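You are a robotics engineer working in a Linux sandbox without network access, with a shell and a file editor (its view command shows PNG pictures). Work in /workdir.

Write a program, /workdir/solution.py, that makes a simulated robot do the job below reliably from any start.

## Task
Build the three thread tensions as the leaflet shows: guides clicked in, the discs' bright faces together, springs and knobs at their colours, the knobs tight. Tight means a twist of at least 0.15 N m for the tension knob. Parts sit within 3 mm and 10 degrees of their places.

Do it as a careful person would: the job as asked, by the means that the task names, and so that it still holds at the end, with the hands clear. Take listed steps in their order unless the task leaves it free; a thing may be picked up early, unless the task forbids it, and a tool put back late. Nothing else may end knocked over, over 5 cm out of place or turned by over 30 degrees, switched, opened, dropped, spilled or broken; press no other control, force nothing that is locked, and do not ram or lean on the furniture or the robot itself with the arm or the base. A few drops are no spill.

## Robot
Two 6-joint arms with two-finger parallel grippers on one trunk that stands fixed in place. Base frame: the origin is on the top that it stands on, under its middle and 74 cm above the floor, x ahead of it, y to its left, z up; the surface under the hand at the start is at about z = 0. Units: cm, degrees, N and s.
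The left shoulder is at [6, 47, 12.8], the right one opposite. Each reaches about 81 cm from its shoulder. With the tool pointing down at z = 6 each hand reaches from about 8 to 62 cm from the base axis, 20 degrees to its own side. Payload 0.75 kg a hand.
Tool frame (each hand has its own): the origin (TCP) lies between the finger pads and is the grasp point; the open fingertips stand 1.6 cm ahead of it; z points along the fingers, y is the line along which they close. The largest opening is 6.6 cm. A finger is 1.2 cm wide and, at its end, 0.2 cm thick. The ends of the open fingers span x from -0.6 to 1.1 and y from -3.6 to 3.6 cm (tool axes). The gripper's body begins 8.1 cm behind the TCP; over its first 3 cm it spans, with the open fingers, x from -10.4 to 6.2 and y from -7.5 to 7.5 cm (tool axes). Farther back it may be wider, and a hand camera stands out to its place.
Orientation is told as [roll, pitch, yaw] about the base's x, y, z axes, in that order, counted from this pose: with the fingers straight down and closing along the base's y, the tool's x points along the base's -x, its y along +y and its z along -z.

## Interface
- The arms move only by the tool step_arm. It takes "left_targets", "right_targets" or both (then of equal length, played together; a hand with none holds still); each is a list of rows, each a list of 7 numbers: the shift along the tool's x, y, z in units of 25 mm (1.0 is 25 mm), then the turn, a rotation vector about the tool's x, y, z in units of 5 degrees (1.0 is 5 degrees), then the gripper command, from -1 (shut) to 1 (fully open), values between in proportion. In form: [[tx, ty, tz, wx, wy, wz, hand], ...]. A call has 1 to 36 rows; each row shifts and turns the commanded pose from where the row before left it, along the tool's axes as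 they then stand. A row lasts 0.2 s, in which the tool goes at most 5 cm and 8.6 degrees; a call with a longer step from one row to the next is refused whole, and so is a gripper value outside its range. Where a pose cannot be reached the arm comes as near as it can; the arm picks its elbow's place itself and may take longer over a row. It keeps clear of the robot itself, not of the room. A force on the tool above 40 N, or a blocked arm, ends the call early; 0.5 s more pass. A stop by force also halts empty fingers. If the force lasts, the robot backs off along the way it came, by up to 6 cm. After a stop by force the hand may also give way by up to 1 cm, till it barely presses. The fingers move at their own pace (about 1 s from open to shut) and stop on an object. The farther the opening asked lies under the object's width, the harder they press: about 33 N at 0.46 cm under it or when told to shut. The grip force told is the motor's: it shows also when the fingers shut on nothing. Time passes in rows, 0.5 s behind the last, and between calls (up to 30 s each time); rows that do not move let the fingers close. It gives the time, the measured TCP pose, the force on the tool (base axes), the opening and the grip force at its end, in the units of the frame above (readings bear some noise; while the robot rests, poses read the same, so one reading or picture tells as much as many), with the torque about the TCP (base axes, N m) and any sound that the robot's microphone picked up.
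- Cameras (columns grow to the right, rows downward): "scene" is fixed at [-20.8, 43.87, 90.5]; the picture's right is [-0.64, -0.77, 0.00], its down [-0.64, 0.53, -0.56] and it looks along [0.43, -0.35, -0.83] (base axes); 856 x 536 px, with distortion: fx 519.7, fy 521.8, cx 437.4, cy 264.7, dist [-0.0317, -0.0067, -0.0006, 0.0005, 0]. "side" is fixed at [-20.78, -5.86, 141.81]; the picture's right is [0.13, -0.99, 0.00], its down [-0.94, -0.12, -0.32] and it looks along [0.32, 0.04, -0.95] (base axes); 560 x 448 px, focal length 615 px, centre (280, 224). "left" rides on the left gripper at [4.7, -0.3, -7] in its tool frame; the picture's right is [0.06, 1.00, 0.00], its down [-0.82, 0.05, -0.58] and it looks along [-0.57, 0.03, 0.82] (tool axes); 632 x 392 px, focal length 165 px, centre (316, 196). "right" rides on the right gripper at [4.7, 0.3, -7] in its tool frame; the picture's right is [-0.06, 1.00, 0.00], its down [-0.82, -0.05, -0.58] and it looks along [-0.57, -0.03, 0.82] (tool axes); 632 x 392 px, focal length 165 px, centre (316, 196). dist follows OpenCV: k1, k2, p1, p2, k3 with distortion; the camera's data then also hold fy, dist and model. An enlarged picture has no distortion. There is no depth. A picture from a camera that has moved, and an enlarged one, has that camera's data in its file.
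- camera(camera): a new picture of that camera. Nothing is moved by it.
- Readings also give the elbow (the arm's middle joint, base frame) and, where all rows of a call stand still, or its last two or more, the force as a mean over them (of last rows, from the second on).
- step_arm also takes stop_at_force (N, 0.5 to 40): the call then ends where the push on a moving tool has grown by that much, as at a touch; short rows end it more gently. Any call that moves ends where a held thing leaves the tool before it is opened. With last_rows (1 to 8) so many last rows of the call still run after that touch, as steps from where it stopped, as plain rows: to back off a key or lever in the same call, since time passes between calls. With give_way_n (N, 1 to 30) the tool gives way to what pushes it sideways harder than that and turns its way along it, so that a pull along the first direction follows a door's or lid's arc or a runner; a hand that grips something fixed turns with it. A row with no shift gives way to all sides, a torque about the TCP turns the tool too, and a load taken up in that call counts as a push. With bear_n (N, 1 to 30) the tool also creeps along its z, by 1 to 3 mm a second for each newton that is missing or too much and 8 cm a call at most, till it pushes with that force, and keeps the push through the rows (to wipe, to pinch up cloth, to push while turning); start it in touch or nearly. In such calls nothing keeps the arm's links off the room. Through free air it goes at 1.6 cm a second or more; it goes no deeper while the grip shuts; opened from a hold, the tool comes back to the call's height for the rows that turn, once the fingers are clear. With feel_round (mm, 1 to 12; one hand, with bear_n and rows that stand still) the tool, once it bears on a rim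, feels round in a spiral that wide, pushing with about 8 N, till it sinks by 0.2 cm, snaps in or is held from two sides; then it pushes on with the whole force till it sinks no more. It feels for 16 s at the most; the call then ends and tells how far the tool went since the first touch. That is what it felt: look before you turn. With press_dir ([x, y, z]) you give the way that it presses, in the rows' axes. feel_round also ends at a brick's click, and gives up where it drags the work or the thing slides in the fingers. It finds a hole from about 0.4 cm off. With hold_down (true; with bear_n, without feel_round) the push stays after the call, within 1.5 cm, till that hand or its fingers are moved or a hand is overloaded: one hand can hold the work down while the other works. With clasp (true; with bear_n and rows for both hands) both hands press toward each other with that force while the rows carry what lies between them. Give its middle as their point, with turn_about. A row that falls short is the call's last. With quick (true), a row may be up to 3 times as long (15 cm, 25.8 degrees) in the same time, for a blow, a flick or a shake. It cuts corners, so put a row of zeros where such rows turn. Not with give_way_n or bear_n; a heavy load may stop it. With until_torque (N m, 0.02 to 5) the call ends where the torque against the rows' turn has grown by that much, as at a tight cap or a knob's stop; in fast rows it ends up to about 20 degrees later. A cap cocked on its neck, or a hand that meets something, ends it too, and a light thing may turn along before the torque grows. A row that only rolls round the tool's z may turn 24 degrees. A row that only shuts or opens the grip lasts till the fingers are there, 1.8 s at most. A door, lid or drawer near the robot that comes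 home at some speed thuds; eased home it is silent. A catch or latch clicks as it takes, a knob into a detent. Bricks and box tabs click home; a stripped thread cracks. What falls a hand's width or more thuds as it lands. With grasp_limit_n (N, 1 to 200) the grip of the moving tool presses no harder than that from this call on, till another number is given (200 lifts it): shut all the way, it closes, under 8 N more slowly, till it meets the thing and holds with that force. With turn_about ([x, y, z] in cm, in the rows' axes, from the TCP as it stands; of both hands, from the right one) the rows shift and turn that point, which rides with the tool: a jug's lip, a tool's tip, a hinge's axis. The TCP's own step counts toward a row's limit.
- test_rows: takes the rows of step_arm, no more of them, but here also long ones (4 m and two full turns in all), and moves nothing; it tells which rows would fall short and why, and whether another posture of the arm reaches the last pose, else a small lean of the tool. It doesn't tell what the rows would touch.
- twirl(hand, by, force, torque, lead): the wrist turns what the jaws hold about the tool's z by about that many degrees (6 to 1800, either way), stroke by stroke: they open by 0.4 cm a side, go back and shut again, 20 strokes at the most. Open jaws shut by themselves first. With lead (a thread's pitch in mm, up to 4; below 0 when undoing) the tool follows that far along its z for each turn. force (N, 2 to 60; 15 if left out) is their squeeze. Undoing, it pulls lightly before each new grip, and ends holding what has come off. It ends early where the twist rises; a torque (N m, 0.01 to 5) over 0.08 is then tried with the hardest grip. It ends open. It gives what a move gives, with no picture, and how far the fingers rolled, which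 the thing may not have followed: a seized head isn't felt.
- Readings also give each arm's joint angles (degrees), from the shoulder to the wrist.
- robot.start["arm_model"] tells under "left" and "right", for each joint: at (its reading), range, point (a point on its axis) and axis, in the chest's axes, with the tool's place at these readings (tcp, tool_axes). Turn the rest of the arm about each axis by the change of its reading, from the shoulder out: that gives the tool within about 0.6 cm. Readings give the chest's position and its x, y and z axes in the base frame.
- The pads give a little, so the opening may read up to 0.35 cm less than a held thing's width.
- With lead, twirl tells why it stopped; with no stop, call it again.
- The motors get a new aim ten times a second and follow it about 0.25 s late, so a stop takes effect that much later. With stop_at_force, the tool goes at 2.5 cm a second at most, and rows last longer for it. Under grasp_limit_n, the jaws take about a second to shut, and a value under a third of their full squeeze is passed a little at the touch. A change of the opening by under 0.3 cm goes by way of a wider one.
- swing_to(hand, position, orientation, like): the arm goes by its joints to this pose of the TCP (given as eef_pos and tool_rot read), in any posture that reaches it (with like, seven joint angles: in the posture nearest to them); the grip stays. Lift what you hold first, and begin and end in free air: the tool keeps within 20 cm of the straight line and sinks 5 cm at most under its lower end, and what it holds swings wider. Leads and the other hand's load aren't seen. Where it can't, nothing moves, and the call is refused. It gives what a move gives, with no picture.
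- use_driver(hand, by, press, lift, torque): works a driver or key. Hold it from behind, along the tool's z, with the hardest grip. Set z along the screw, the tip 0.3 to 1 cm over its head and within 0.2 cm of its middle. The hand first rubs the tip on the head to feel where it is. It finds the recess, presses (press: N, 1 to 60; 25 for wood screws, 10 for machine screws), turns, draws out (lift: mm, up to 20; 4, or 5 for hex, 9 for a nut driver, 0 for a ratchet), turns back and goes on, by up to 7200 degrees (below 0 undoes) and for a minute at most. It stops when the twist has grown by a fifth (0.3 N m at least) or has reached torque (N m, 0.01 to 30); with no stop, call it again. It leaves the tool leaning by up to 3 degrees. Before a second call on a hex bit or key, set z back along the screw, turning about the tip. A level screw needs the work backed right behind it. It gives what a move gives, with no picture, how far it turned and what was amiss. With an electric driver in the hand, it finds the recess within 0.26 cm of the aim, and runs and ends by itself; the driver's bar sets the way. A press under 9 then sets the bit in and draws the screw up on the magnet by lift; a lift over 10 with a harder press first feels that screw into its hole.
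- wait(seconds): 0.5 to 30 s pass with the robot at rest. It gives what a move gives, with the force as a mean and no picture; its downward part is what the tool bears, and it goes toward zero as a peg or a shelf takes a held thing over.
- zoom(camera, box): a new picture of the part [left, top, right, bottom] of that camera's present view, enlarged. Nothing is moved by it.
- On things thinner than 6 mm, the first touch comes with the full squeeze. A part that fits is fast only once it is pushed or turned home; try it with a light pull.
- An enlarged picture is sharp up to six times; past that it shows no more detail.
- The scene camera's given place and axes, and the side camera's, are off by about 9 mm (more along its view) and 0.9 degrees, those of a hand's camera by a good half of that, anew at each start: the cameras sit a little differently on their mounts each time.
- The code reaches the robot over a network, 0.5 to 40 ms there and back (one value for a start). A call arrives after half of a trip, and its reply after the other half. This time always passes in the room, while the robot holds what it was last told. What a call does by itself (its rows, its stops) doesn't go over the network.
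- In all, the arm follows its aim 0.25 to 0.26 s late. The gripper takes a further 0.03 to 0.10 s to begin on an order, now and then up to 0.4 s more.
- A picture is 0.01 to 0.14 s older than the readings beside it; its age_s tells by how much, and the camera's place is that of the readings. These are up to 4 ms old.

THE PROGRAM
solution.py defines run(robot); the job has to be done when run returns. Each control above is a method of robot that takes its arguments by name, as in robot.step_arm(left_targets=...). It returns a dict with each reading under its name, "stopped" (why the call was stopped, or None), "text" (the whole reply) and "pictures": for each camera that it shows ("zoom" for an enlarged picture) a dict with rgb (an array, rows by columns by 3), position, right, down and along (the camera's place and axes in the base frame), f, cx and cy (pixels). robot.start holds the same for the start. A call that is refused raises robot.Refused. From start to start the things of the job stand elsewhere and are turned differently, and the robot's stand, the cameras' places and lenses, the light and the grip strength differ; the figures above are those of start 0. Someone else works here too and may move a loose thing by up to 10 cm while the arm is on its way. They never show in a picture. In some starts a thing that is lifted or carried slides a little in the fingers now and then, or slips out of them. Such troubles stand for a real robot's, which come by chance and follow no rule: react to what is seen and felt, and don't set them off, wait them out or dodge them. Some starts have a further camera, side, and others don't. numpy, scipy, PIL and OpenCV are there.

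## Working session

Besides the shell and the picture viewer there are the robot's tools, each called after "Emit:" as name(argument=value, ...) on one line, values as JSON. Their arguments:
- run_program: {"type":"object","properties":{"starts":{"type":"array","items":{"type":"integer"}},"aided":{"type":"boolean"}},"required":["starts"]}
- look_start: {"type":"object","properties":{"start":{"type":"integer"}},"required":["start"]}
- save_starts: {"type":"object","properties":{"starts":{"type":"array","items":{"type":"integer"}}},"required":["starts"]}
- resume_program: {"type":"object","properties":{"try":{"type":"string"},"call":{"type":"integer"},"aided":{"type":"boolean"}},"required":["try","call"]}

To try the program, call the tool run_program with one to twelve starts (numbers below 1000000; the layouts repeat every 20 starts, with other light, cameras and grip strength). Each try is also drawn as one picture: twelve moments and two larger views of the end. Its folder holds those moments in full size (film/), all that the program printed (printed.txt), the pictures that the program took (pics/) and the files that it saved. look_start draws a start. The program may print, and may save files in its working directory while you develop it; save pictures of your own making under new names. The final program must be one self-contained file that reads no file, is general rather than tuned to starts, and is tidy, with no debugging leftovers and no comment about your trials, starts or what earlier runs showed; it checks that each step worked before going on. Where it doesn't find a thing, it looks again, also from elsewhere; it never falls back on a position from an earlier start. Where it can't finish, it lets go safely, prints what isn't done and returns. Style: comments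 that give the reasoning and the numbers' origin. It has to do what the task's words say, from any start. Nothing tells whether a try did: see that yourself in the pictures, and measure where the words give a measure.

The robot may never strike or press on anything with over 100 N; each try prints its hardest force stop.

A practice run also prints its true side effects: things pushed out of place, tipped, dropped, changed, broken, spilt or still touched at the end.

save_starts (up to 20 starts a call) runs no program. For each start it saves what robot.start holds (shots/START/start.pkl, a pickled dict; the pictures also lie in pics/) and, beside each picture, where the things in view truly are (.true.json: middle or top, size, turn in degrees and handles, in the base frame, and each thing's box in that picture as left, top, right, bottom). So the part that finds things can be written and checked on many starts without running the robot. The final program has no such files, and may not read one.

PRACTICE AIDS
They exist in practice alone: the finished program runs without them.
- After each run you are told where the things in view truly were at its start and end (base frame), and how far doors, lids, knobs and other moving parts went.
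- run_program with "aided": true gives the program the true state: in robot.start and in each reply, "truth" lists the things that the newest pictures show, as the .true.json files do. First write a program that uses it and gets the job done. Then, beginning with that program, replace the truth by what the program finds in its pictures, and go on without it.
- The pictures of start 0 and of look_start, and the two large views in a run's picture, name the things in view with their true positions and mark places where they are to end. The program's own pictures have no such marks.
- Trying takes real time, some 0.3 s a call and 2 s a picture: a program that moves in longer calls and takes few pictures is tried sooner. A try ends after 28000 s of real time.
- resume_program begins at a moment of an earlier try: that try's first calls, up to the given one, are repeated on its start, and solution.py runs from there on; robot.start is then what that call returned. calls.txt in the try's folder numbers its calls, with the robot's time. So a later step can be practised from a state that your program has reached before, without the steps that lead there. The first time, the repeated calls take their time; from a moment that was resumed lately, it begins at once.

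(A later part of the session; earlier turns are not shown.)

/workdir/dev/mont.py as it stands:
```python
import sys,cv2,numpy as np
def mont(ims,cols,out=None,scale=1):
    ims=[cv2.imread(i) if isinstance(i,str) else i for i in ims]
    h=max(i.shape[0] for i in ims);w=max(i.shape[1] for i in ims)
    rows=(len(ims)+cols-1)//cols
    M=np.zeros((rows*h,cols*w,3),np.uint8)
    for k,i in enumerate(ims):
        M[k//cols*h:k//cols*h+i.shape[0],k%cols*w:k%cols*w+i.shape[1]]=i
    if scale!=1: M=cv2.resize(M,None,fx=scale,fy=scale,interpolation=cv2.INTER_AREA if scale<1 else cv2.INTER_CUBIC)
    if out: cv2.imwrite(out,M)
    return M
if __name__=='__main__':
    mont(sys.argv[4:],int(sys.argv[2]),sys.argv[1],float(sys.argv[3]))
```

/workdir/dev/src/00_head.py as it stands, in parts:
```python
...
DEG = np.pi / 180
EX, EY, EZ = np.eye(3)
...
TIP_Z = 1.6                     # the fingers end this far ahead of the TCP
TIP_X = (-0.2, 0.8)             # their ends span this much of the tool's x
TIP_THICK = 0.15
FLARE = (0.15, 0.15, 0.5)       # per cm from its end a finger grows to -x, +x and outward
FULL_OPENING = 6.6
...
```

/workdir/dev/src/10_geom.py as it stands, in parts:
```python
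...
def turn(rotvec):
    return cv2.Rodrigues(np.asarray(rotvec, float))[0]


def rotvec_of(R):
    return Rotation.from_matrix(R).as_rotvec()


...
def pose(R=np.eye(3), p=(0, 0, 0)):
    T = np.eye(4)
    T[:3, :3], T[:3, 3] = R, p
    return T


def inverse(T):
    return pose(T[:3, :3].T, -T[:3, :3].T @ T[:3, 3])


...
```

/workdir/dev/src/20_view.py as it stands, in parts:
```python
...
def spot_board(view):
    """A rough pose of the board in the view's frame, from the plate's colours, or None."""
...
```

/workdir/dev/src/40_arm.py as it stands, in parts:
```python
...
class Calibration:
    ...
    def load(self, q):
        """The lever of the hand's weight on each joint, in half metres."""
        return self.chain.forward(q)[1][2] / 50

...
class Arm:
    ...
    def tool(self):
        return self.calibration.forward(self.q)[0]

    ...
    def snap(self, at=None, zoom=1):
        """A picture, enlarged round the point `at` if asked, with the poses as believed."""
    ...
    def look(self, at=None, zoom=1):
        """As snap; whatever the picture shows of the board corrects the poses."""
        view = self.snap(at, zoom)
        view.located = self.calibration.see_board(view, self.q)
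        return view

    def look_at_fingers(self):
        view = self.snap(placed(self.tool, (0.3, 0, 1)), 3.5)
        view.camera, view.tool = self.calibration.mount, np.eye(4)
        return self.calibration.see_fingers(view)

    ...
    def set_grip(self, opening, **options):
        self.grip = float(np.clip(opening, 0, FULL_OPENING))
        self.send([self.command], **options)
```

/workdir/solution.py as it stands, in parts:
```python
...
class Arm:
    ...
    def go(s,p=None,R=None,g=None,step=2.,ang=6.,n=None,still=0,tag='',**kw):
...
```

```bash
cd /workdir; cat dev/src/20_view.py
```

```text
# ============================================================================ pictures
def camera_pose(picture):
    axes = np.array([picture["right"], picture["down"], picture["along"]]).T
    return pose(Rotation.from_matrix(axes).as_matrix(), picture["position"])


def chroma(rgb):
    """Red against green and yellow against blue; shade changes them little."""
    r, g, b = np.moveaxis(np.asarray(rgb, np.float32), -1, 0)
    return np.stack([r - g, (r + g) / 2 - b], -1) / (r + g + b + 15)[..., None]


def sample(image, pixels):
    """Interpolates an image at an (n, m, 2) array of pixels; zero outside."""
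    pixels = np.clip(pixels, -9, 9999).astype(np.float32)
    return cv2.remap(image, pixels[..., 0], pixels[..., 1], cv2.INTER_LINEAR)


class View:
    """A picture of a hand camera, with the poses of the camera and the tool."""

    def __init__(self, picture, camera, tool, opening):
        self.rgb = np.ascontiguousarray(picture["rgb"], np.float32)
        self.f = picture["f"]
        self.centre = np.array([picture["cx"], picture["cy"]]) - 0.5
        self.size = np.array(self.rgb.shape[1::-1])
        self.camera, self.tool, self.opening = camera, tool, opening

    @property
    def eye(self):
        return self.camera[:3, 3]

    def depth(self, points):
        return (points - self.eye) @ self.camera[:3, 2]

    def pixels(self, points):
        local = (points - self.eye) @ self.camera[:3, :3]
        return self.centre + self.f * local[..., :2] / np.maximum(local[..., 2:], 1e-3)

    def rays(self, pixels):
        flat = (np.asarray(pixels, float) - self.centre) / self.f
        return flat @ self.camera[:3, :2].T + self.camera[:3, 2]

    def on_level(self, pixels, z):
        rays = self.rays(pixels)
        return self.eye + rays * (z - self.eye[2]) / np.minimum(rays[..., 2:], -1e-3)

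    def shows(self, points, margin=3):
        pixels = self.pixels(points)
        return ((pixels > margin) & (pixels < self.size - 1 - margin)).all(-1)

    def normals(self, points, along, outward):
        """Unit normals, in the picture, of edges in space."""
        pixels = self.pixels(points)
        t = unit(self.pixels(points + 0.01 * along) - pixels)
        n = np.c_[-t[:, 1], t[:, 0]]
        side = ((self.pixels(points + 0.01 * outward) - pixels) * n).sum(1)
        return n * np.sign(side)[:, None]

    def slopes(self, points, normals):
        """Pixels that each point moves along its normal per cm that it moves in space."""
        flat = (self.pixels(points) - self.centre) / self.f
        local = np.c_[normals, -(normals * flat).sum(1)]
        return self.f / self.depth(points)[:, None] * local @ self.camera[:3, :3].T

    def profiles(self, points, normals, reach):
        steps = np.arange(-reach, reach + 1)[None, :, None]
        return sample(self.rgb, self.pixels(points)[:, None] + steps * normals[:, None])

    def behind_fingers(self, points, margin=0.04):
        """Whether the line of sight to each point passes through one of the finger wedges."""
        back = inverse(self.tool)
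        eye, points = placed(back, self.eye), placed(back, points)
        hidden = np.zeros(points.shape[:-1], bool)
        for side in (1, -1):
            faces = np.array([[0, 0, 1], [0, -side, 0], [-1, 0, FLARE[0]], [1, 0, FLARE[1]],
                              [0, side, FLARE[2]]])
            corner = np.array([[0, 0, TIP_Z], [0, side * self.opening / 2, 0],
                               [TIP_X[0], 0, TIP_Z], [TIP_X[1], 0, TIP_Z],
                               [0, side * (self.opening / 2 + TIP_THICK), TIP_Z]])
            room = (faces * (corner - eye)).sum(1) + margin
            rate = (points - eye) @ faces.T + 1e-9
            enter = np.where(rate < 0, room / rate, 0).max(-1)
            leave = np.minimum(np.where(rate > 0, room / rate, 1).min(-1), 1)
            hidden |= enter < leave
        return hidden


def crossing(profiles, merit, half):
    """Where each profile passes from one colour to the other, at its place of best merit.

    Returns which profiles have such a place, and its distance from their middle in pixels.
    """
    reach = merit.shape[1] // 2
    merit = merit * (1 - 0.5 * (np.arange(-reach, reach + 1) / (reach + 1)) ** 2)
    best, rows = merit.argmax(1), np.arange(len(merit))
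    piece = profiles[rows[:, None], best[:, None] + np.arange(2 * half + 1)]
    span = piece[:, :1] - piece[:, -1:]
    inner = ((piece - piece[:, -1:]) * span).sum(2) / ((span * span).sum(2) + 1e-6)
    return merit[rows, best] > 0, best - reach - half + inner.clip(-0.2, 1.2).sum(1) - 0.5


def steepness(profiles, half):
    end = profiles.shape[1] - half
    return np.linalg.norm(profiles[:, half + 1:end + 1] - profiles[:, half - 1:end - 1], axis=2)


def straight_edge(a, b, outward, count, margin):
    a, b = np.array(a, float), np.array(b, float)
    return [np.r_[a + (b - a) * t, unit(b - a), outward]
            for t in np.linspace(margin, 1 - margin, count)]


def board_edges():
    """Rows of point, direction, outward direction, inner chroma and outer chroma."""
    rows = []

    def add(edge, inner, outer):
        rows.extend(np.r_[e, chroma(RGB[inner]), chroma(RGB[outer])] for e in edge)

    def add_box(xs, ys, z, counts, margins, inner, outer):
        for x, y, side in zip(xs, ys, (-1, 1)):
            add(straight_edge((x, ys[0], z), (x, ys[1], z), side * EX, counts[0], margins[0])
                + straight_edge((xs[0], y, z), (xs[1], y, z), side * EY, counts[1], margins[1]),
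                inner, outer)

    ends = np.array([-1, 1])
    for colour, y in POST_Y.items():
        for radius, side in zip(RING_RADII, ends):
            add([np.r_[radius * e + (0, y, PLATE_Z), np.cross(EZ, e), side * e]
                 for e in circle(1, 0, 24)], colour, "white")
        add_box(LABEL_X, y + LABEL_HALF * ends, PLATE_Z, (14, 4), (0.03, 0.2), colour, "white")
    add_box(MAT_X, MAT_Y * ends, MAT_Z, (60, 30), (0.02, 0.03), "mat", "wood")
    for y in COLUMNS:
        add_box(HOLDER_X + HOLDER_HALF * ends, HOLDER_HALF * ends - y, HOLDER_TOP, (4, 4),
                (0.22, 0.22), "wood", "mat")
    return np.array(rows)


BOARD_EDGES = board_edges()


def board_marks(view, reach):
    """Points on the board's colour edges, their normals and where the picture has them."""
    edges = BOARD_EDGES[view.shows(BOARD_EDGES[:, :3])]
    if not len(edges):
        return edges[:, :3], edges[:, :2], edges[:, 0]
    points, inner, outer = edges[:, :3], edges[:, None, 9:11], edges[:, None, 11:13]
    # Where the camera sees a holder's side, wood meets blue at the foot of that side.
    facing = ((view.eye - points) * edges[:, 6:9]).sum(1) > 0
    points[(points[:, 2] == HOLDER_TOP) & facing, 2] = MAT_Z
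    normals = view.normals(points, edges[:, 3:6], edges[:, 6:9])
    half = 2 if view.f < 200 else 3         # a printed ring is 4 pixels wide unenlarged
    profiles = view.profiles(points, normals, reach + half)
    before, after = profiles[:, :-2 * half], profiles[:, 2 * half:]
    misfit = ((chroma(before) - inner) ** 2 + (chroma(after) - outer) ** 2).sum(2)
    fits = (misfit < 0.3 * ((inner - outer) ** 2).sum(2))
    fits &= np.minimum(before.max(2), after.max(2)) > 60        # darker ones are fingers
    found, offsets = crossing(profiles, fits * (steepness(profiles, half) - 8), half)
    return points[found], normals[found], offsets[found]


def finger_marks(view, reach):
    """As board_marks, for the outline of the two dark fingertips, in the tool's frame."""
    edges = []
    for side in (1, -1):
        far, near = (np.array([x, side * view.opening / 2, TIP_Z]) for x in TIP_X)
        back = near + side * TIP_THICK * EY
        edges += straight_edge(near, far, EZ - side * EY, 10, 0.15)
        edges += straight_edge(far, far + (-2 * FLARE[0], 0, -2), -side * EY, 10, 0.08)
        edges += straight_edge(back, back + (2 * FLARE[1], 2 * side * FLARE[2], -2), EX, 10, 0.08)
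    edges = np.array(edges)
    points, half = edges[:, :3], 3
    normals = view.normals(points, edges[:, 3:6], edges[:, 6:9])
    profiles = view.profiles(points, normals, reach + half)
    light = profiles.max(2)
    fits = light[:, 2 * half:] > 1.5 * light[:, :-2 * half] + 10
    found, offsets = crossing(profiles, fits * steepness(profiles, half), half)
    found &= view.shows(points, 8)
    return points[found], normals[found], offsets[found]


def locate_camera(view, marks, doubt, least):
    """Moves view.camera till the marks lie on their edges; doubt is its covariance so far.

    Returns the information matrix of the fit, or None (and leaves the camera where it was)
    unless at least `least` marks, and most of those found, agree to a pixel.
    """
    start, stiffness = view.camera, np.linalg.inv(doubt)
    # Three standard deviations in pixels, for things some 12 cm away.
    spread = np.sqrt(doubt.diagonal())
    reach = int(np.clip(3 * view.f * (spread[:3].max() / 12 + spread[3:].max()), 6, 60))
    while True:
        points, normals, offsets = marks(view, reach)
        if len(points) < least:
            break
        seen = view.pixels(points) + offsets[:, None] * normals
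        for _ in range(5):
            miss = ((view.pixels(points) - seen) * normals).sum(1)
            slopes = view.slopes(points, normals)
            J = np.c_[-slopes, np.cross(slopes, points - view.eye)]
            weight = 3 / (1 + (miss / max(0.5, reach / 6)) ** 2)    # an edge is good to 0.6 px
            information = J.T @ (J * weight[:, None])
            pull = J.T @ (weight * miss) + stiffness @ gap(start, view.camera)
            view.camera = nudged(view.camera, -np.linalg.solve(information + stiffness, pull))
        if reach == 3:
            if (abs(miss) < 1.2).sum() >= max(least, 0.7 * len(miss)):
                return information
            break
        reach = max(3, int(reach * 0.6))
    view.camera = start
    return None


def spot_board(view):
    """A rough pose of the board in the view's frame, from the plate's colours, or None."""
    cell, extent, half = 0.5, 60, 13
    ticks = np.arange(-extent, extent, cell)
    grid = np.stack(np.meshgrid(ticks, ticks, [PLATE_Z], indexing="ij"), -1)[:, :, 0]
    grid = grid + view.eye * (1, 1, 0)
    plan = sample(cv2.GaussianBlur(view.rgb, (0, 0), 0.7), view.pixels(grid))
    plan = np.dstack([chroma(plan), plan.mean(2) / 1000]).astype(np.float32)
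    ticks = np.arange(-half, half + cell / 2, cell)
    patch = np.stack(np.meshgrid(ticks, ticks, [0], indexing="ij"), -1)[:, :, 0]
    best, found = 0.5, None                 # the plate correlates by about 0.8
    for yaw in np.arange(0, 360, 6) * DEG:
        x, y, _ = np.moveaxis(patch @ turn(yaw * EZ), -1, 0)
        drawn = np.full(patch.shape, RGB["mat"], np.float32)
        drawn[x < MAT_X[0]] = RGB["wood"]
        drawn[(x > PLATE_X[0]) & (x < PLATE_X[1]) & (abs(y) < PLATE_Y)] = RGB["white"]
        for colour, post in POST_Y.items():
            r = np.hypot(x, y - post)
            drawn[(r > RING_RADII[0]) & (r < RING_RADII[1])] = RGB[colour]
            drawn[(x > LABEL_X[0]) & (x < LABEL_X[1]) & (abs(y - post) < LABEL_HALF)] = RGB[colour]
        drawn = cv2.GaussianBlur(drawn, (0, 0), 0.7)
        drawn = np.dstack([chroma(drawn), drawn.mean(2) / 1000]).astype(np.float32)
        match = cv2.matchTemplate(plan, drawn, cv2.TM_CCOEFF_NORMED)
        i, j = np.unravel_index(match.argmax(), match.shape)
        if match[i, j] > best:
            middle = grid[i + len(ticks) // 2, j + len(ticks) // 2]
            best, found = match[i, j], pose(turn(yaw * EZ), middle * (1, 1, 0))
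    return found
```

```bash
cd /workdir; cat dev/src/40_arm.py; cat dev/hook.py
```

```text
# ============================================================================ the arms
JOINTS = [0, 1, 3, 4, 5, 6]                 # the third of the seven readings is no joint
TOOL_DOWN = np.diag([-1.0, 1.0, -1.0])      # the orientation that reads as [0, 0, 0]


class Chain:
    """The arm's geometry as robot.start tells it, in the base frame."""

    def __init__(self, start, side):
        model = start["arm_model"][side]
        chest = pose(np.array(start["chest axes"]).T, start["chest position"])
        self.zero = np.radians(model["at"])[JOINTS]
        self.limits = np.radians(model["range"])[JOINTS]
        self.points = placed(chest, model["point"])[JOINTS]
        self.axes = unit(np.array(model["axis"])[JOINTS] @ chest[:3, :3].T)
        axes = Rotation.from_matrix(np.array(model["tool_axes"]).T).as_matrix()
        self.tool = chest @ pose(axes, model["tcp"])

    def forward(self, q):
        """The tool's pose and its Jacobian."""
        R, p, axes, points = np.eye(3), np.zeros(3), np.empty((6, 3)), np.empty((6, 3))
        for j in range(6):
            axes[j], points[j] = R @ self.axes[j], R @ self.points[j] + p
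            R = R @ turn(self.axes[j] * (q[j] - self.zero[j]))
            p = points[j] - R @ self.points[j]
        T = pose(R, p) @ self.tool
        return T, np.vstack([np.cross(axes, T[:3, 3] - points).T, axes.T])


def solve_joints(forward, goal, q):
    """The joint angles next to q that give this pose, or None."""
    for _ in range(30):
        T, J = forward(q)
        step = np.linalg.solve(J.T @ J + 1e-6 * np.eye(6), J.T @ gap(T, goal))
        q = q + step * min(1, 0.5 / (abs(step).max() + 1e-12))
        if abs(step).max() < 1e-4:
            return q if abs(gap(T, goal)).max() < 0.05 else None
    return None


class Calibration:
    """A Kalman filter for what lies between the joint readings and the true poses.

    Its state: an offset and a sag for each joint, the base's pose in the board's frame, the
    camera's pose on the tool, and a small rest that holds only near the last picture.
    """
    REST = np.r_[[0.05] * 3, [0.12 * DEG] * 3]      # what offsets and sag leave unexplained

    def __init__(self, chain, mount):
        self.chain, self.mount, self.base = chain, mount, np.eye(4)
        self.offset, self.sag, self.rest = np.zeros((3, 6))
        # The spreads are those that the robot's description gives.
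        self.P = np.diag(np.r_[np.array([1, 1, 1, 2.5, 1.5, 3]) * DEG, [0.5 * DEG] * 6,
                               2, 2, 0.2, 0.15 * DEG, 0.15 * DEG, 5 * DEG,
                               [0.4] * 3, [0.5 * DEG] * 3, self.REST] ** 2)

    def forward(self, q):
        """The true pose of the tool and its Jacobian."""
        T, J = self.chain.forward(q + self.offset + self.sag * self.load(q))
        return nudged(self.base @ T, self.rest), both(self.base[:3, :3]) @ J

    def load(self, q):
        """The lever of the hand's weight on each joint, in half metres."""
        return self.chain.forward(q)[1][2] / 50

    def travel(self, distance):
        keep = np.exp(-distance / 10)
        self.rest = self.rest * keep
        self.P[24:] *= keep
        self.P[:, 24:] *= keep
        self.P[24:, 24:] += (1 - keep ** 2) * np.diag(self.REST ** 2)

    def correct(self, view, H, marks, least):
        before, doubt = view.camera, H @ self.P @ H.T
        information = locate_camera(view, marks, doubt, least)
        if information is None:
            return False
        x = self.P @ H.T @ np.linalg.solve(doubt, gap(before, view.camera))
        gain = np.linalg.solve(np.eye(6) + information @ doubt, information)
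        self.P = self.P - self.P @ H.T @ (gain + gain.T) / 2 @ H @ self.P
        self.offset, self.sag = self.offset + x[:6], self.sag + x[6:12]
        self.base, self.mount = nudged(self.base, x[12:18]), nudged(self.mount, x[18:24])
        self.rest = self.rest + x[24:]
        return True

    def see_fingers(self, view):
        """Corrects the camera's mount from a view whose frame is the tool's."""
        return self.correct(view, np.eye(30)[18:24], finger_marks, 36)

    def see_board(self, view, q):
        """Corrects everything from a view taken at the joint readings q."""
        tool, J = self.forward(q)
        to_eye = lever(view.eye - tool[:3, 3])
        H = np.hstack([to_eye @ J, to_eye @ J * self.load(q), lever(view.eye - self.base[:3, 3]),
                       both(tool[:3, :3]), to_eye])
        if not self.correct(view, H, board_marks, 30):
            return False
        # The filter is linear; the rest takes up what that misses after a large correction.
        view.tool = view.camera @ inverse(self.mount)
        self.rest = self.rest + gap(self.forward(q)[0], view.tool)
        return True


class Friction:
    """Learns how far each joint stays from its command.

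    A joint ends at command + bias + droop * load - play * (its direction of travel).
    """
    PLAY = np.array([0.32, 0.75, 0.47, 0.3, 0.15, 0.55]) * DEG      # from slow ramps up and down
    JITTER = np.array([0.08, 0.14, 0.17, 0.15, 0.22, 0.2]) * DEG    # scatter of a single move

    def __init__(self):
        self.x = np.c_[np.zeros((6, 2)), self.PLAY]
        self.P = np.array([np.diag([1.5 * DEG, 2 * DEG, 0.2 * play]) ** 2 for play in self.PLAY])

    def lag(self, load, way):
        return (self.x * np.c_[np.ones(6), load, -way]).sum(1)

    def unsettle(self, spread):
        self.P[:, 0, 0] += spread ** 2

    def learn(self, load, way, miss, travel):
        self.unsettle(0.03 * DEG + 0.01 * travel)
        h = np.c_[np.ones(6), load, -way]
        Ph = np.einsum("jab,jb->ja", self.P, h)
        gain = Ph / ((Ph * h).sum(1) + self.JITTER ** 2)[:, None]
        self.x += gain * np.clip(miss, -1.5 * DEG, 1.5 * DEG)[:, None]
        self.P -= gain[:, :, None] * Ph[:, None, :]


class Arm:
    """One arm with its hand and camera, moved by true poses in the board's frame."""

    def __init__(self, robot, side):
        self.robot, self.side = robot, side
        self.chain, self.friction = Chain(robot.start, side), Friction()
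        self.picture = robot.start["pictures"][side]
        self.q = self.chain.zero
        self.calibration = Calibration(self.chain, None)
        self.take(robot.start)
        self.command, self.grip = self.read, FULL_OPENING
        self.told_mount = inverse(self.read) @ camera_pose(self.picture)
        self.calibration.mount = self.told_mount

    def take(self, reply):
        """Takes over the readings of a reply."""
        self.reply, self.opening = reply, reply[self.side + "_opening"]
        R = Rotation.from_euler("xyz", reply[self.side + "_tool_rot"], degrees=True).as_matrix()
        self.note(pose(R @ TOOL_DOWN, reply[self.side + "_eef_pos"]),
                  np.radians(reply[self.side + "_joint angles"])[JOINTS])

    def note(self, read, near):
        # The pose is told more finely than the joint angles, so these are reckoned from it.
        q = solve_joints(self.chain.forward, read, near)
        q = near if q is None else q
        self.calibration.travel(0.3 + 25 * abs(q - self.q).max())
        self.read, self.q = read, q

    @property
    def tool(self):
        return self.calibration.forward(self.q)[0]

    @property
    def shoulder(self):
        return placed(self.calibration.base, self.chain.points[1])

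    # ------------------------------------------------------------------ looking
    def snap(self, at=None, zoom=1):
        """A picture, enlarged round the point `at` if asked, with the poses as believed."""
        if zoom == 1:
            picture = self.robot.camera(camera=self.side)["pictures"][self.side]
        else:
            whole = View(self.picture, self.tool @ self.calibration.mount, self.tool, self.opening)
            size = np.round(whole.size / zoom)
            corner = np.round(np.clip(whole.pixels(at) - size / 2, 0, whole.size - size))
            box = [int(v) for v in np.r_[corner, corner + size]]
            picture = self.robot.zoom(camera=self.side, box=box)["pictures"]["zoom"]
        self.note(camera_pose(picture) @ inverse(self.told_mount), self.q)
        tool = self.tool
        return View(picture, tool @ self.calibration.mount, tool, self.opening)

    def look(self, at=None, zoom=1):
        """As snap; whatever the picture shows of the board corrects the poses."""
        view = self.snap(at, zoom)
        view.located = self.calibration.see_board(view, self.q)
        return view

    def look_at_fingers(self):
        view = self.snap(placed(self.tool, (0.3, 0, 1)), 3.5)
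        view.camera, view.tool = self.calibration.mount, np.eye(4)
        return self.calibration.see_fingers(view)

    # ------------------------------------------------------------------ moving
    def joints_for(self, goal):
        """Joint readings for a true pose, elbow up and clear of the limits, or None."""
        base = inverse(self.calibration.base) @ goal
        wrist = placed(base, placed(inverse(self.chain.tool), self.chain.points[4]))
        old, new = (np.arctan2(*(w - self.chain.points[1])[1::-1])
                    for w in (self.chain.points[4], wrist))
        waist = self.chain.zero[0] + (new - old) * self.chain.axes[0, 2]
        q = solve_joints(self.calibration.forward, goal, np.r_[waist, 0.2, 1.4, 0, 1.5, 0])
        if q is None:
            return None
        q[5] = (q[5] + np.pi) % (2 * np.pi) - np.pi
        room = np.minimum(q - self.chain.limits[:, 0], self.chain.limits[:, 1] - q)
        return q if room.min() > 5 * DEG and q[2] > 25 * DEG else None

    def send(self, commands, **options):
        """Plays commanded poses (base frame) as rows; tells whether all of them ran."""
        rows = []
        for command in commands:
            step = gap(self.command, command)
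            parts = int(max(np.linalg.norm(step[:3]) / 4.9, np.linalg.norm(step[3:]) / 0.148)) + 1
            for _ in range(parts):      # a row may go 5 cm and 8.6 degrees
                row = both(self.command[:3, :3].T) @ step / parts / np.repeat([2.5, 5 * DEG], 3)
                rows.append([round(float(v), 7) for v in row] + [2 * self.grip / FULL_OPENING - 1])
                self.command = nudged(self.command, step / parts)
        for first in range(0, len(rows), 36):
            targets = {self.side + "_targets": rows[first:first + 36]}
            self.take(self.robot.step_arm(**targets, **options))
            if self.reply["stopped"]:
                return False
        return True

    def follow(self, path, learn=True):
        """Leads the joints through a list of readings, commanding beyond their friction."""
        start, last, commands = self.q, self.q, []
        for q in path:
            load, way = self.calibration.load(q), np.clip((q - last) / (0.1 * DEG), -1, 1)
            commands.append(self.chain.forward(q - self.friction.lag(load, way))[0])
            last = q
        # A joint left at the edge of its play creeps on, so the last row takes the pull off.
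        commands += [commands[-1], self.chain.forward(last - self.friction.lag(load, 0.3 * way))[0]]
        done = self.send(commands)
        if done and learn:
            self.friction.learn(load, way, self.q - last, abs(last - start)[:5].max())
        return done

    def path_to(self, goals, pace):
        """Joint readings along straight lines through the goals, slowing toward the end."""
        path, q, here = [], self.q, self.tool
        for goal in goals:
            step = gap(here, goal)
            rows = int(max(np.linalg.norm(step[:3]) / pace, np.linalg.norm(step[3:]) / 0.13)) + 1
            shares = np.arange(1, rows + 1) / rows
            if goal is goals[-1] and np.linalg.norm(step[:3]) > 0.6 * rows:
                shares = np.r_[shares[:-1], 1 - 0.25 / rows, 1]
            for share in shares:
                q = solve_joints(self.calibration.forward, nudged(here, share * step), q)
                if q is None:
                    raise Setback("the way leads out of the arm's reach")
                path.append(q)
            here = goal
        return path

    def go(self, *goals, pace=3.0, learn=True):
        return self.follow(self.path_to(goals, pace), learn)

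    def set_grip(self, opening, **options):
        self.grip = float(np.clip(opening, 0, FULL_OPENING))
        self.send([self.command], **options)




# ---- development logging (not part of the final program)
import pickle as _pk, time as _tm, traceback as _tb
np.set_printoptions(precision=2,suppress=True,linewidth=200)
_LOG=[]
def _wrap(cls,name,after):
    old=getattr(cls,name)
    def new(self,*a,**k):
        pre=self.q.copy();r=old(self,*a,**k);after(self,r,pre,a,k);return r
    setattr(cls,name,new)
class _R:
    def __init__(s,r):s._r=r;s.start=r.start;s.Refused=r.Refused;s.n=0;s.t=0
    def __getattr__(s,name):
        f=getattr(s._r,name)
        def g(**k):
            s.n+=1;r=f(**k);s.t=r.get('t',s.t)
            e=dict(kind='call',n=s.n,name=name,k=k,r={a:b for a,b in r.items() if a!='pictures'})
            for P in r.get('pictures',{}).values():
                e['P']={**P,'rgb':cv2.imencode('.jpg',np.ascontiguousarray(P['rgb'][...,::-1]),[1,97,cv2.IMWRITE_JPEG_SAMPLING_FACTOR,cv2.IMWRITE_JPEG_SAMPLING_FACTOR_444])[1].tobytes()}
            _LOG.append(e);s.last=e;return r
        return g
def _seen(self,v,pre,a,k):
    self.robot.last.update(camera=v.camera,tool=v.tool,opening=v.opening,side=self.side,q=self.q,located=getattr(v,'located',None),base=self.calibration.base);v.entry=self.robot.last
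_wrap(Arm,'snap',_seen);_wrap(Arm,'look',_seen)
_wrap(Arm,'follow',lambda s,r,pre,a,k:s.robot.last.update(side=s.side,q0=pre,goal=a[0][-1],q=s.q,tool=s.tool,want=s.calibration.forward(a[0][-1])[0],learn=(a[1] if len(a)>1 else k.get('learn',True)),fx=s.friction.x.copy()))
_run=run
_print=print
def run(robot):
    global ROBOT,print
    ROBOT=_R(robot);t0=_tm.time()
    print=lambda *a:_print('[%d %.0fs]'%(ROBOT.n,ROBOT.t),*a)
    try:_run(ROBOT)
    except Exception:print(_tb.format_exc())
    finally:
        for i in range(0,len(_LOG),500):_pk.dump(_LOG[i:i+500],open('log%02d.pkl'%(i//500),'wb'))
        _pk.dump(robot.start,open('start.pkl','wb'));print('real time %.0f cpu %.0f'%(_tm.time()-t0,_tm.process_time()))
```

View /workdir/start0/pics/000_scene.png

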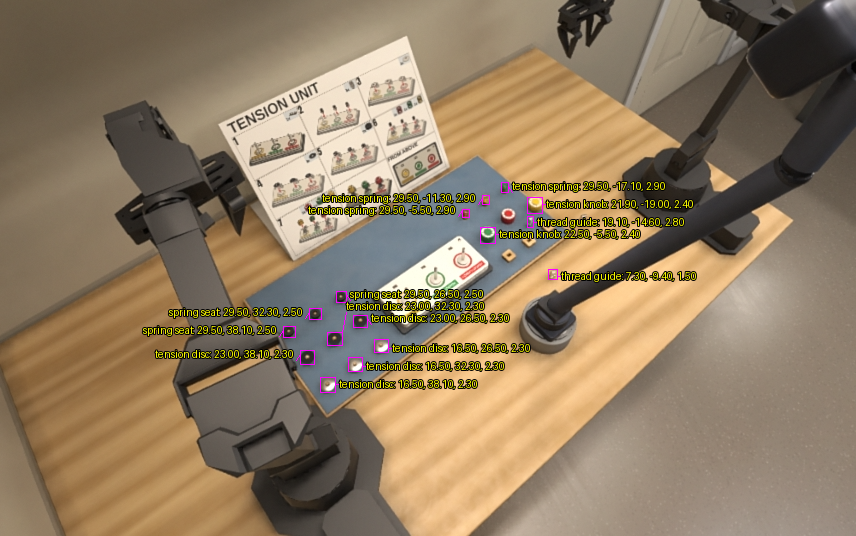

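```bash
cd /workdir; ls -t view | head -60; ls runs/004_start0 runs/004_start0/pics | head -80; cat shots/0/pics/000_scene.true.json | head -c 2500; cat dev/fing.py
```

```text
m2.jpg
m1.jpg
p.png
m1.png
runs/004_start0:
calls.txt
film
film.png
log.pkl
pics
printed.txt
solution.py

runs/004_start0/pics:
000_left.json
000_left.png
000_right.json
000_right.png
000_scene.json
000_scene.png
000_side.json
000_side.png
010_right.json
010_right.png
012_right.json
012_right.png
048_right.json
048_right.png
049_zoom.json
049_zoom.png
052_right.json
052_right.png
053_zoom.json
053_zoom.png
055_right.json
055_right.png
056_zoom.json
056_zoom.png
058_right.json
058_right.png
059_zoom.json
059_zoom.png
062_right.json
062_right.png
063_zoom.json
063_zoom.png
066_right.json
066_right.png
069_right.json
069_right.png
071_right.json
071_right.png
073_right.json
073_right.png
076_right.json
076_right.png
080_right.json
080_right.png
{"time_s": 0.0, "things": [{"name": "tension disc", "centre": [16.5, 26.5, 2.3], "size": [2.6, 2.6, 0.3], "yaw": -90.0, "tilt": 0, "foot_top_z": [2.1, 2.4], "box": [374, 339, 388, 352]}, {"name": "tension disc", "centre": [23.0, 26.5, 2.3], "size": [2.6, 2.6, 0.3], "yaw": -90.0, "tilt": 180, "foot_top_z": [2.1, 2.4], "box": [353, 315, 367, 327]}, {"name": "spring seat", "centre": [29.5, 26.5, 2.5], "size": [2.0, 2.0, 0.8], "yaw": -90.0, "tilt": 0, "foot_top_z": [2.1, 2.9], "box": [336, 291, 346, 302]}, {"name": "tension spring", "centre": [29.5, -11.3, 2.9], "size": [1.4, 1.4, 1.5], "yaw": -90.0, "tilt": 0, "foot_top_z": [2.1, 3.6], "box": [482, 195, 489, 204]}, {"name": "tension disc", "centre": [16.5, 32.3, 2.3], "size": [2.6, 2.6, 0.3], "yaw": -90.0, "tilt": 0, "foot_top_z": [2.1, 2.4], "box": [348, 357, 362, 371]}, {"name": "tension disc", "centre": [23.0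, 32.3, 2.3], "size": [2.6, 2.6, 0.3], "yaw": -90.0, "tilt": 180, "foot_top_z": [2.1, 2.4], "box": [327, 332, 342, 345]}, {"name": "spring seat", "centre": [29.5, 32.3, 2.5], "size": [2.0, 2.0, 0.8], "yaw": -90.0, "tilt": 0, "foot_top_z": [2.1, 2.9], "box": [309, 308, 321, 319]}, {"name": "tension spring", "centre": [29.5, -17.1, 2.9], "size": [1.4, 1.4, 1.5], "yaw": -90.0, "tilt": 0, "foot_top_z": [2.1, 3.6], "box": [501, 182, 508, 192]}, {"name": "tension disc", "centre": [16.5, 38.1, 2.3], "size": [2.6, 2.6, 0.3], "yaw": -90.0, "tilt": 0, "foot_top_z": [2.1, 2.4], "box": [320, 377, 335, 392]}, {"name": "tension disc", "centre": [23.0, 38.1, 2.3], "size": [2.6, 2.6, 0.3], "yaw": -90.0, "tilt": 180, "foot_top_z": [2.1, 2.4], "box": [300, 350, 314, 364]}, {"name": "spring seat", "centre": [29.5, 38.1, 2.5], "size": [2.0, 2.0, 0.8], "yaw": -90.0, "tilt": 0, "foot_top_z": [2.1, 2.9], "box": [283, 326, 295, 337]}, {"name": "tension spring", "centre": [29.5, -5.5, 2.9], "size": [1.4, 1.4, 1.5], "yaw": -90.0, "tilt": 0, "foot_top_z": [2.1, 3.6], "box": [462, 209, 469, 217]}, {"name": "tension knob", "centre": [21.9, -19.0, 2.4], "size": [3.0, 3.0, 2.2], "yaw": -153.0, "tilt": 0, "foot_top_z": [1.3, 3.5], "box": [527, 197, 542, 213]}, {"name": "thread guide", "centre": [7.3, -9.4, 1.5], "size": [1.4, 0.8, 2.9], "yaw": -102.0, "tilt": 0, "foot_top_z": [0.0, 2.9], "box": [548, 269, 557, 279]}, {"name": "tension knob", "centre": [22.5, -5.5, 2.4], "size": [3.0, 3.0, 2.2], "yaw": -90.0, "tilt": 0, "foot_top_z": [1.3, 3.5], "box": [480, 227, 495, 243]}, {"name": "thread guide", "centre": [19.1, -14.6, 2.8], "sizeimport sys,glob
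from rect import allviews,rv,rpy
exec(''.join(open(f).read() for f in sorted(glob.glob('/workdir/dev/src/[0-2]*.py'))))
from scipy.optimize import least_squares
V=allviews()['0'];Z=[]
v=V[3];r=v.e['r'];tR=rpy(*r['right_tool_rot'])
M=pose(rv(np.radians([.19,.54,-.14]))@tR.T@v.R0,[4.72+.34,.27+.21,-7.15])
for i in(3,5,7,9):
    v=V[i];Z.append(View({**v.e['P'],'rgb':v.rgb},M,np.eye(4),v.e['r']['right_opening']))
def setp(x):
    global TIP_X,FLARE,TIP_THICK
    TIP_X=(x[0],x[1]);FLARE=(x[2],x[3],x[4]);TIP_THICK=.15
    for v in Z:v.camera=nudged(M,np.r_[0,x[5],x[6],0,0,x[7]*DEG])
x=np.array([-.2,.8,.15,.15,.5,0,0,0])
def pts(v):
    global crossing
    old=crossing;crossing=lambda p,m,h:(np.ones(len(p),bool),np.where(old(p,m,h)[0],old(p,m,h)[1],np.nan))
    sh=v.shows;v.shows=lambda p,m:True
    r=finger_marks(v,reach);crossing=old;v.shows=sh;r[2][~sh(r[0],8)]=np.nan;return r
for reach in(20,10,5,3):
    setp(x);O=[]
    for v in Z:
        p,n,o=pts(v);O.append((v.pixels(p)+o[:,None]*n,n))
    def res(x):
        setp(x);return np.nan_to_num(np.concatenate([((v.pixels(pts(v)[0])-u)*n).sum(1) for v,(u,n) in zip(Z,O)]))
    s=least_squares(res,x,loss='cauchy',f_scale=reach/8);x=s.x;print(np.round(x,3).tolist(),np.median(abs(s.fun)))
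print(np.round(s.fun.reshape(4,6,10).mean(2),2))
```

```bash
cd /workdir; python3 dev/mont.py view/m1.jpg 3 0.75 runs/004_start0/pics/{012_right,048_right,049_zoom,058_right,059_zoom,071_right}.png; cat dev/p3.py | head -30; python3 - <<'E'
import pickle,numpy as np
for s in range(20):
    d=pickle.load(open(f'shots/{s}/start.pkl','rb'));print(s,d['left_eef_pos'],d['left_tool_rot'],d['right_eef_pos'],d['right_tool_rot'],d['chest position'])
print(d['arm_model']['right']['range'])
E
```

```text
def run(robot):
    A=Arm(robot,'right');L=Arm(robot,'left')
    K=Kin(robot.start['arm_model']['right'])
    q=np.radians(np.array(robot.start['right_joint angles'])[J])
    t0=time.time()
    A.go([22,-5,15],rpy(0,0,0))
    for i in range(6):
        A.r=robot.wait(seconds=1);A.show('wait')
    for i in range(8):A.go(tag='zero')
    q0=K.ik(A.p,A.R,q)
    # all joints at once, different amplitudes
    for amp in ([1.2,2,0,0,0,0],[0,0,2,2.5,0,0],[0,0,0,0,2,2.5]):
        amp=np.radians(amp)
        for s in np.r_[np.arange(1,11),np.arange(9,-11,-1),np.arange(-9,1)]/10:
            A.go(*K.fk(q0+amp*s),tag='stair')
        for i in range(3):A.go(tag='zero')
    # pulses
    for amp in ([1,1.5,0,0,0,0],[0,0,1.5,1.5,0,0]):
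      for s in (.3,.5,.7,.9,-.3,-.5,-.7,-.9):
        p0,R0_=K.fk(q0);p1,R1=K.fk(q0+np.radians(amp)*s)
        rows=A.rows(p1,R1)+[[0]*6+[1]]*2;A.p,A.R=p1,R1;rows+=A.rows(p0,R0_);A.p,A.R=p0,R0_
        A.r=robot.step_arm(right_targets=rows);A.show('pulse')
    print(time.time()-t0,len(LOG))
    dump(robot)
0 [31.17, 41.41, 32.49] [0.0, 1.0, 0.0] [39.5, -46.96, 20.24] [-0.1, 1.1, -0.2] [0.01, -0.01, 12.8]
1 [32.86, 13.02, 22.96] [1.0, 0.8, -0.3] [31.19, -16.6, 23.04] [-0.9, 0.8, 0.4] [0.0, 0.0, 12.8]
2 [33.58, 10.71, 22.97] [1.0, 0.8, -0.3] [28.86, -20.48, 30.23] [-0.8, 0.8, 0.3] [-0.0, -0.01, 12.8]
3 [31.83, 15.36, 23.02] [0.9, 0.7, -0.3] [32.89, -12.5, 22.98] [-0.9, 0.9, 0.4] [0.02, -0.01, 12.79]
4 [28.27, 5.81, 27.88] [1.1, 0.6, -0.4] [33.23, -25.42, 26.53] [-0.7, 0.9, 0.1] [-0.01, 0.01, 12.8]
5 [39.53, 47.17, 25.08] [0.0, 1.2, 0.1] [31.61, -35.92, 25.91] [-0.4, 0.9, 0.1] [0.01, -0.01, 12.82]
6 [31.28, 16.44, 23.02] [1.0, 0.8, -0.2] [34.04, -8.85, 22.91] [-1.1, 0.8, 0.5] [-0.01, 0.02, 12.79]
7 [31.13, 28.02, 30.01] [0.6, 0.8, -0.1] [28.6, -2.05, 22.85] [-1.2, 0.6, 0.6] [0.02, 0.0, 12.79]
8 [30.81, 17.37, 28.18] [0.9, 0.7, -0.2] [28.05, -6.47, 27.56] [-1.1, 0.7, 0.4] [0.0, 0.0, 12.81]
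9 [31.45, 16.18, 23.03] [0.9, 0.8, -0.2] [33.78, -9.78, 22.95] [-1.0, 0.8, 0.6] [-0.01, 0.02, 12.8]
10 [28.37, 40.57, 29.68] [0.3, 1.0, 0.0] [39.48, -47.05, 20.21] [0.1, 1.1, -0.4] [-0.0, -0.01, 12.79]
11 [24.95, 33.67, 36.3] [0.5, 0.7, 0.1] [39.44, -47.04, 20.19] [0.0, 1.1, 0.0] [-0.0, 0.01, 12.79]
12 [34.8, 5.38, 22.82] [1.2, 0.8, -0.4] [35.51, -21.91, 23.12] [-0.7, 0.9, 0.3] [-0.01, 0.01, 12.81]
13 [32.45, 47.39, 34.9] [-0.1, 0.9, 0.1] [39.45, -46.97, 20.17] [-0.1, 1.2, -0.1] [-0.02, -0.01, 12.78]
14 [31.24, 16.59, 23.1] [0.9, 0.7, -0.3] [33.64, -10.19, 22.96] [-0.9, 0.7, 0.5] [0.0, 0.01, 12.8]
15 [31.2, 16.73, 27.61] [0.9, 0.8, -0.3] [34.75, -5.8, 22.87] [-1.0, 0.8, 0.5] [-0.01, -0.01, 12.8]
16 [36.21, 20.96, 23.07] [0.8, 0.8, -0.2] [34.78, -5.13, 22.81] [-1.1, 0.9, 0.5] [-0.0, -0.0, 12.81]
17 [36.51, 30.9, 27.72] [0.5, 1.0, -0.1] [28.61, -2.76, 22.87] [-1.2, 0.6, 0.5] [0.0, -0.02, 12.79]
18 [33.29, 11.87, 22.94] [1.0, 0.8, -0.2] [31.19, -16.57, 27.49] [-0.8, 0.7, 0.3] [-0.01, 0.0, 12.81]
19 [31.96, 47.96, 26.56] [-0.1, 1.0, 0.0] [39.48, -46.94, 20.26] [-0.1, 1.1, 0.5] [-0.0, -0.01, 12.82]
[[-175.0, 175.0], [-104.0, 70.0], [0.0, 0.0], [2.0, 178.0], [-175.0, 175.0], [-105.0, 126.0], [-175.0, 175.0]]
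```

View /workdir/view/m1.jpg

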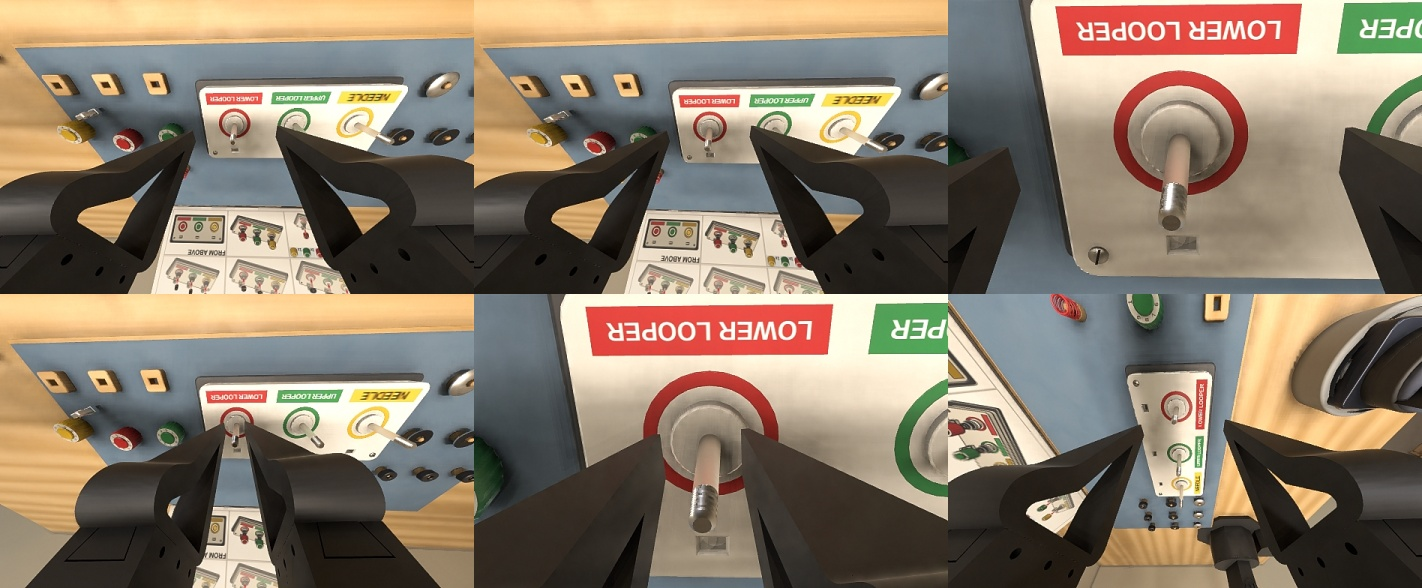

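```bash
cd /workdir; sed -i 's/^TIP_X = (-0.2, 0.8)  /TIP_X = (-0.2, 0.82) /; s/^FLARE = (0.15, 0.15, 0.5)  /FLARE = (0.14, 0.175, 0.49)/' dev/src/00_head.py
cat > dev/build.sh <<'E'
#!/bin/bash
# usage: build.sh [probe.py]
cd /workdir
cat dev/src/*.py ${1:+dev/$1} dev/hook.py > solution.py
python3 -m pyflakes solution.py 2>/dev/null | grep -v redefinition; python3 -m py_compile solution.py
E
chmod +x dev/build.sh
cat > dev/p4.py <<'E'
def down(p,yaw=0): return pose(turn(yaw*DEG*EZ)@TOOL_DOWN,p)
def find_board(A):
    s=1 if A.side=='left' else -1
    A.go(down((24,s*40,28)))
    print('fingers',A.look_at_fingers(),gap(A.told_mount,A.calibration.mount)/[1,1,1,DEG,DEG,DEG])
    A.set_grip(2)
    print('fingers',A.opening,A.look_at_fingers(),gap(A.told_mount,A.calibration.mount)/[1,1,1,DEG,DEG,DEG])
    A.set_grip(6.6)
    A.go(down((24,s*12,30)))
    v=A.snap();B=spot_board(v);print('board',B[:3,3],rotvec_of(B[:3,:3])/DEG)
    A.calibration.base=inverse(B)
    for k in range(2):
        v=A.look(np.array([0,0,4.]),1+k);print(v.located,A.tool[:3,3],A.calibration.base[:3,3],A.calibration.offset/DEG)
def run(robot):
    L,R=Arm(robot,'left'),Arm(robot,'right')
    L.go(down((24,45,25)))
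    A=R;find_board(A)
    for p,yaw in (((0,-7,18),0),((0,-7,12),0),((0,-7,12),90),((3,-20,12),90),((3,-20,8),0),((3,-25,8),-60),((0,-7,12),0),((0,0,12),60)):
        g=down(p,yaw);A.go(g);T=A.tool;v=A.look()
        print(p,yaw,v.located,'corr',gap(T,A.tool)/[1,1,1,DEG,DEG,DEG],'err',gap(g,T)/[1,1,1,DEG,DEG,DEG])
        for k in range(5):
            A.go(g);print('   ',gap(g,A.tool)/[1,1,1,DEG,DEG,DEG])
    print(A.calibration.offset/DEG,A.calibration.sag/DEG,A.friction.x/DEG)
E
dev/build.sh p4.py
```

```text
(no output)
```

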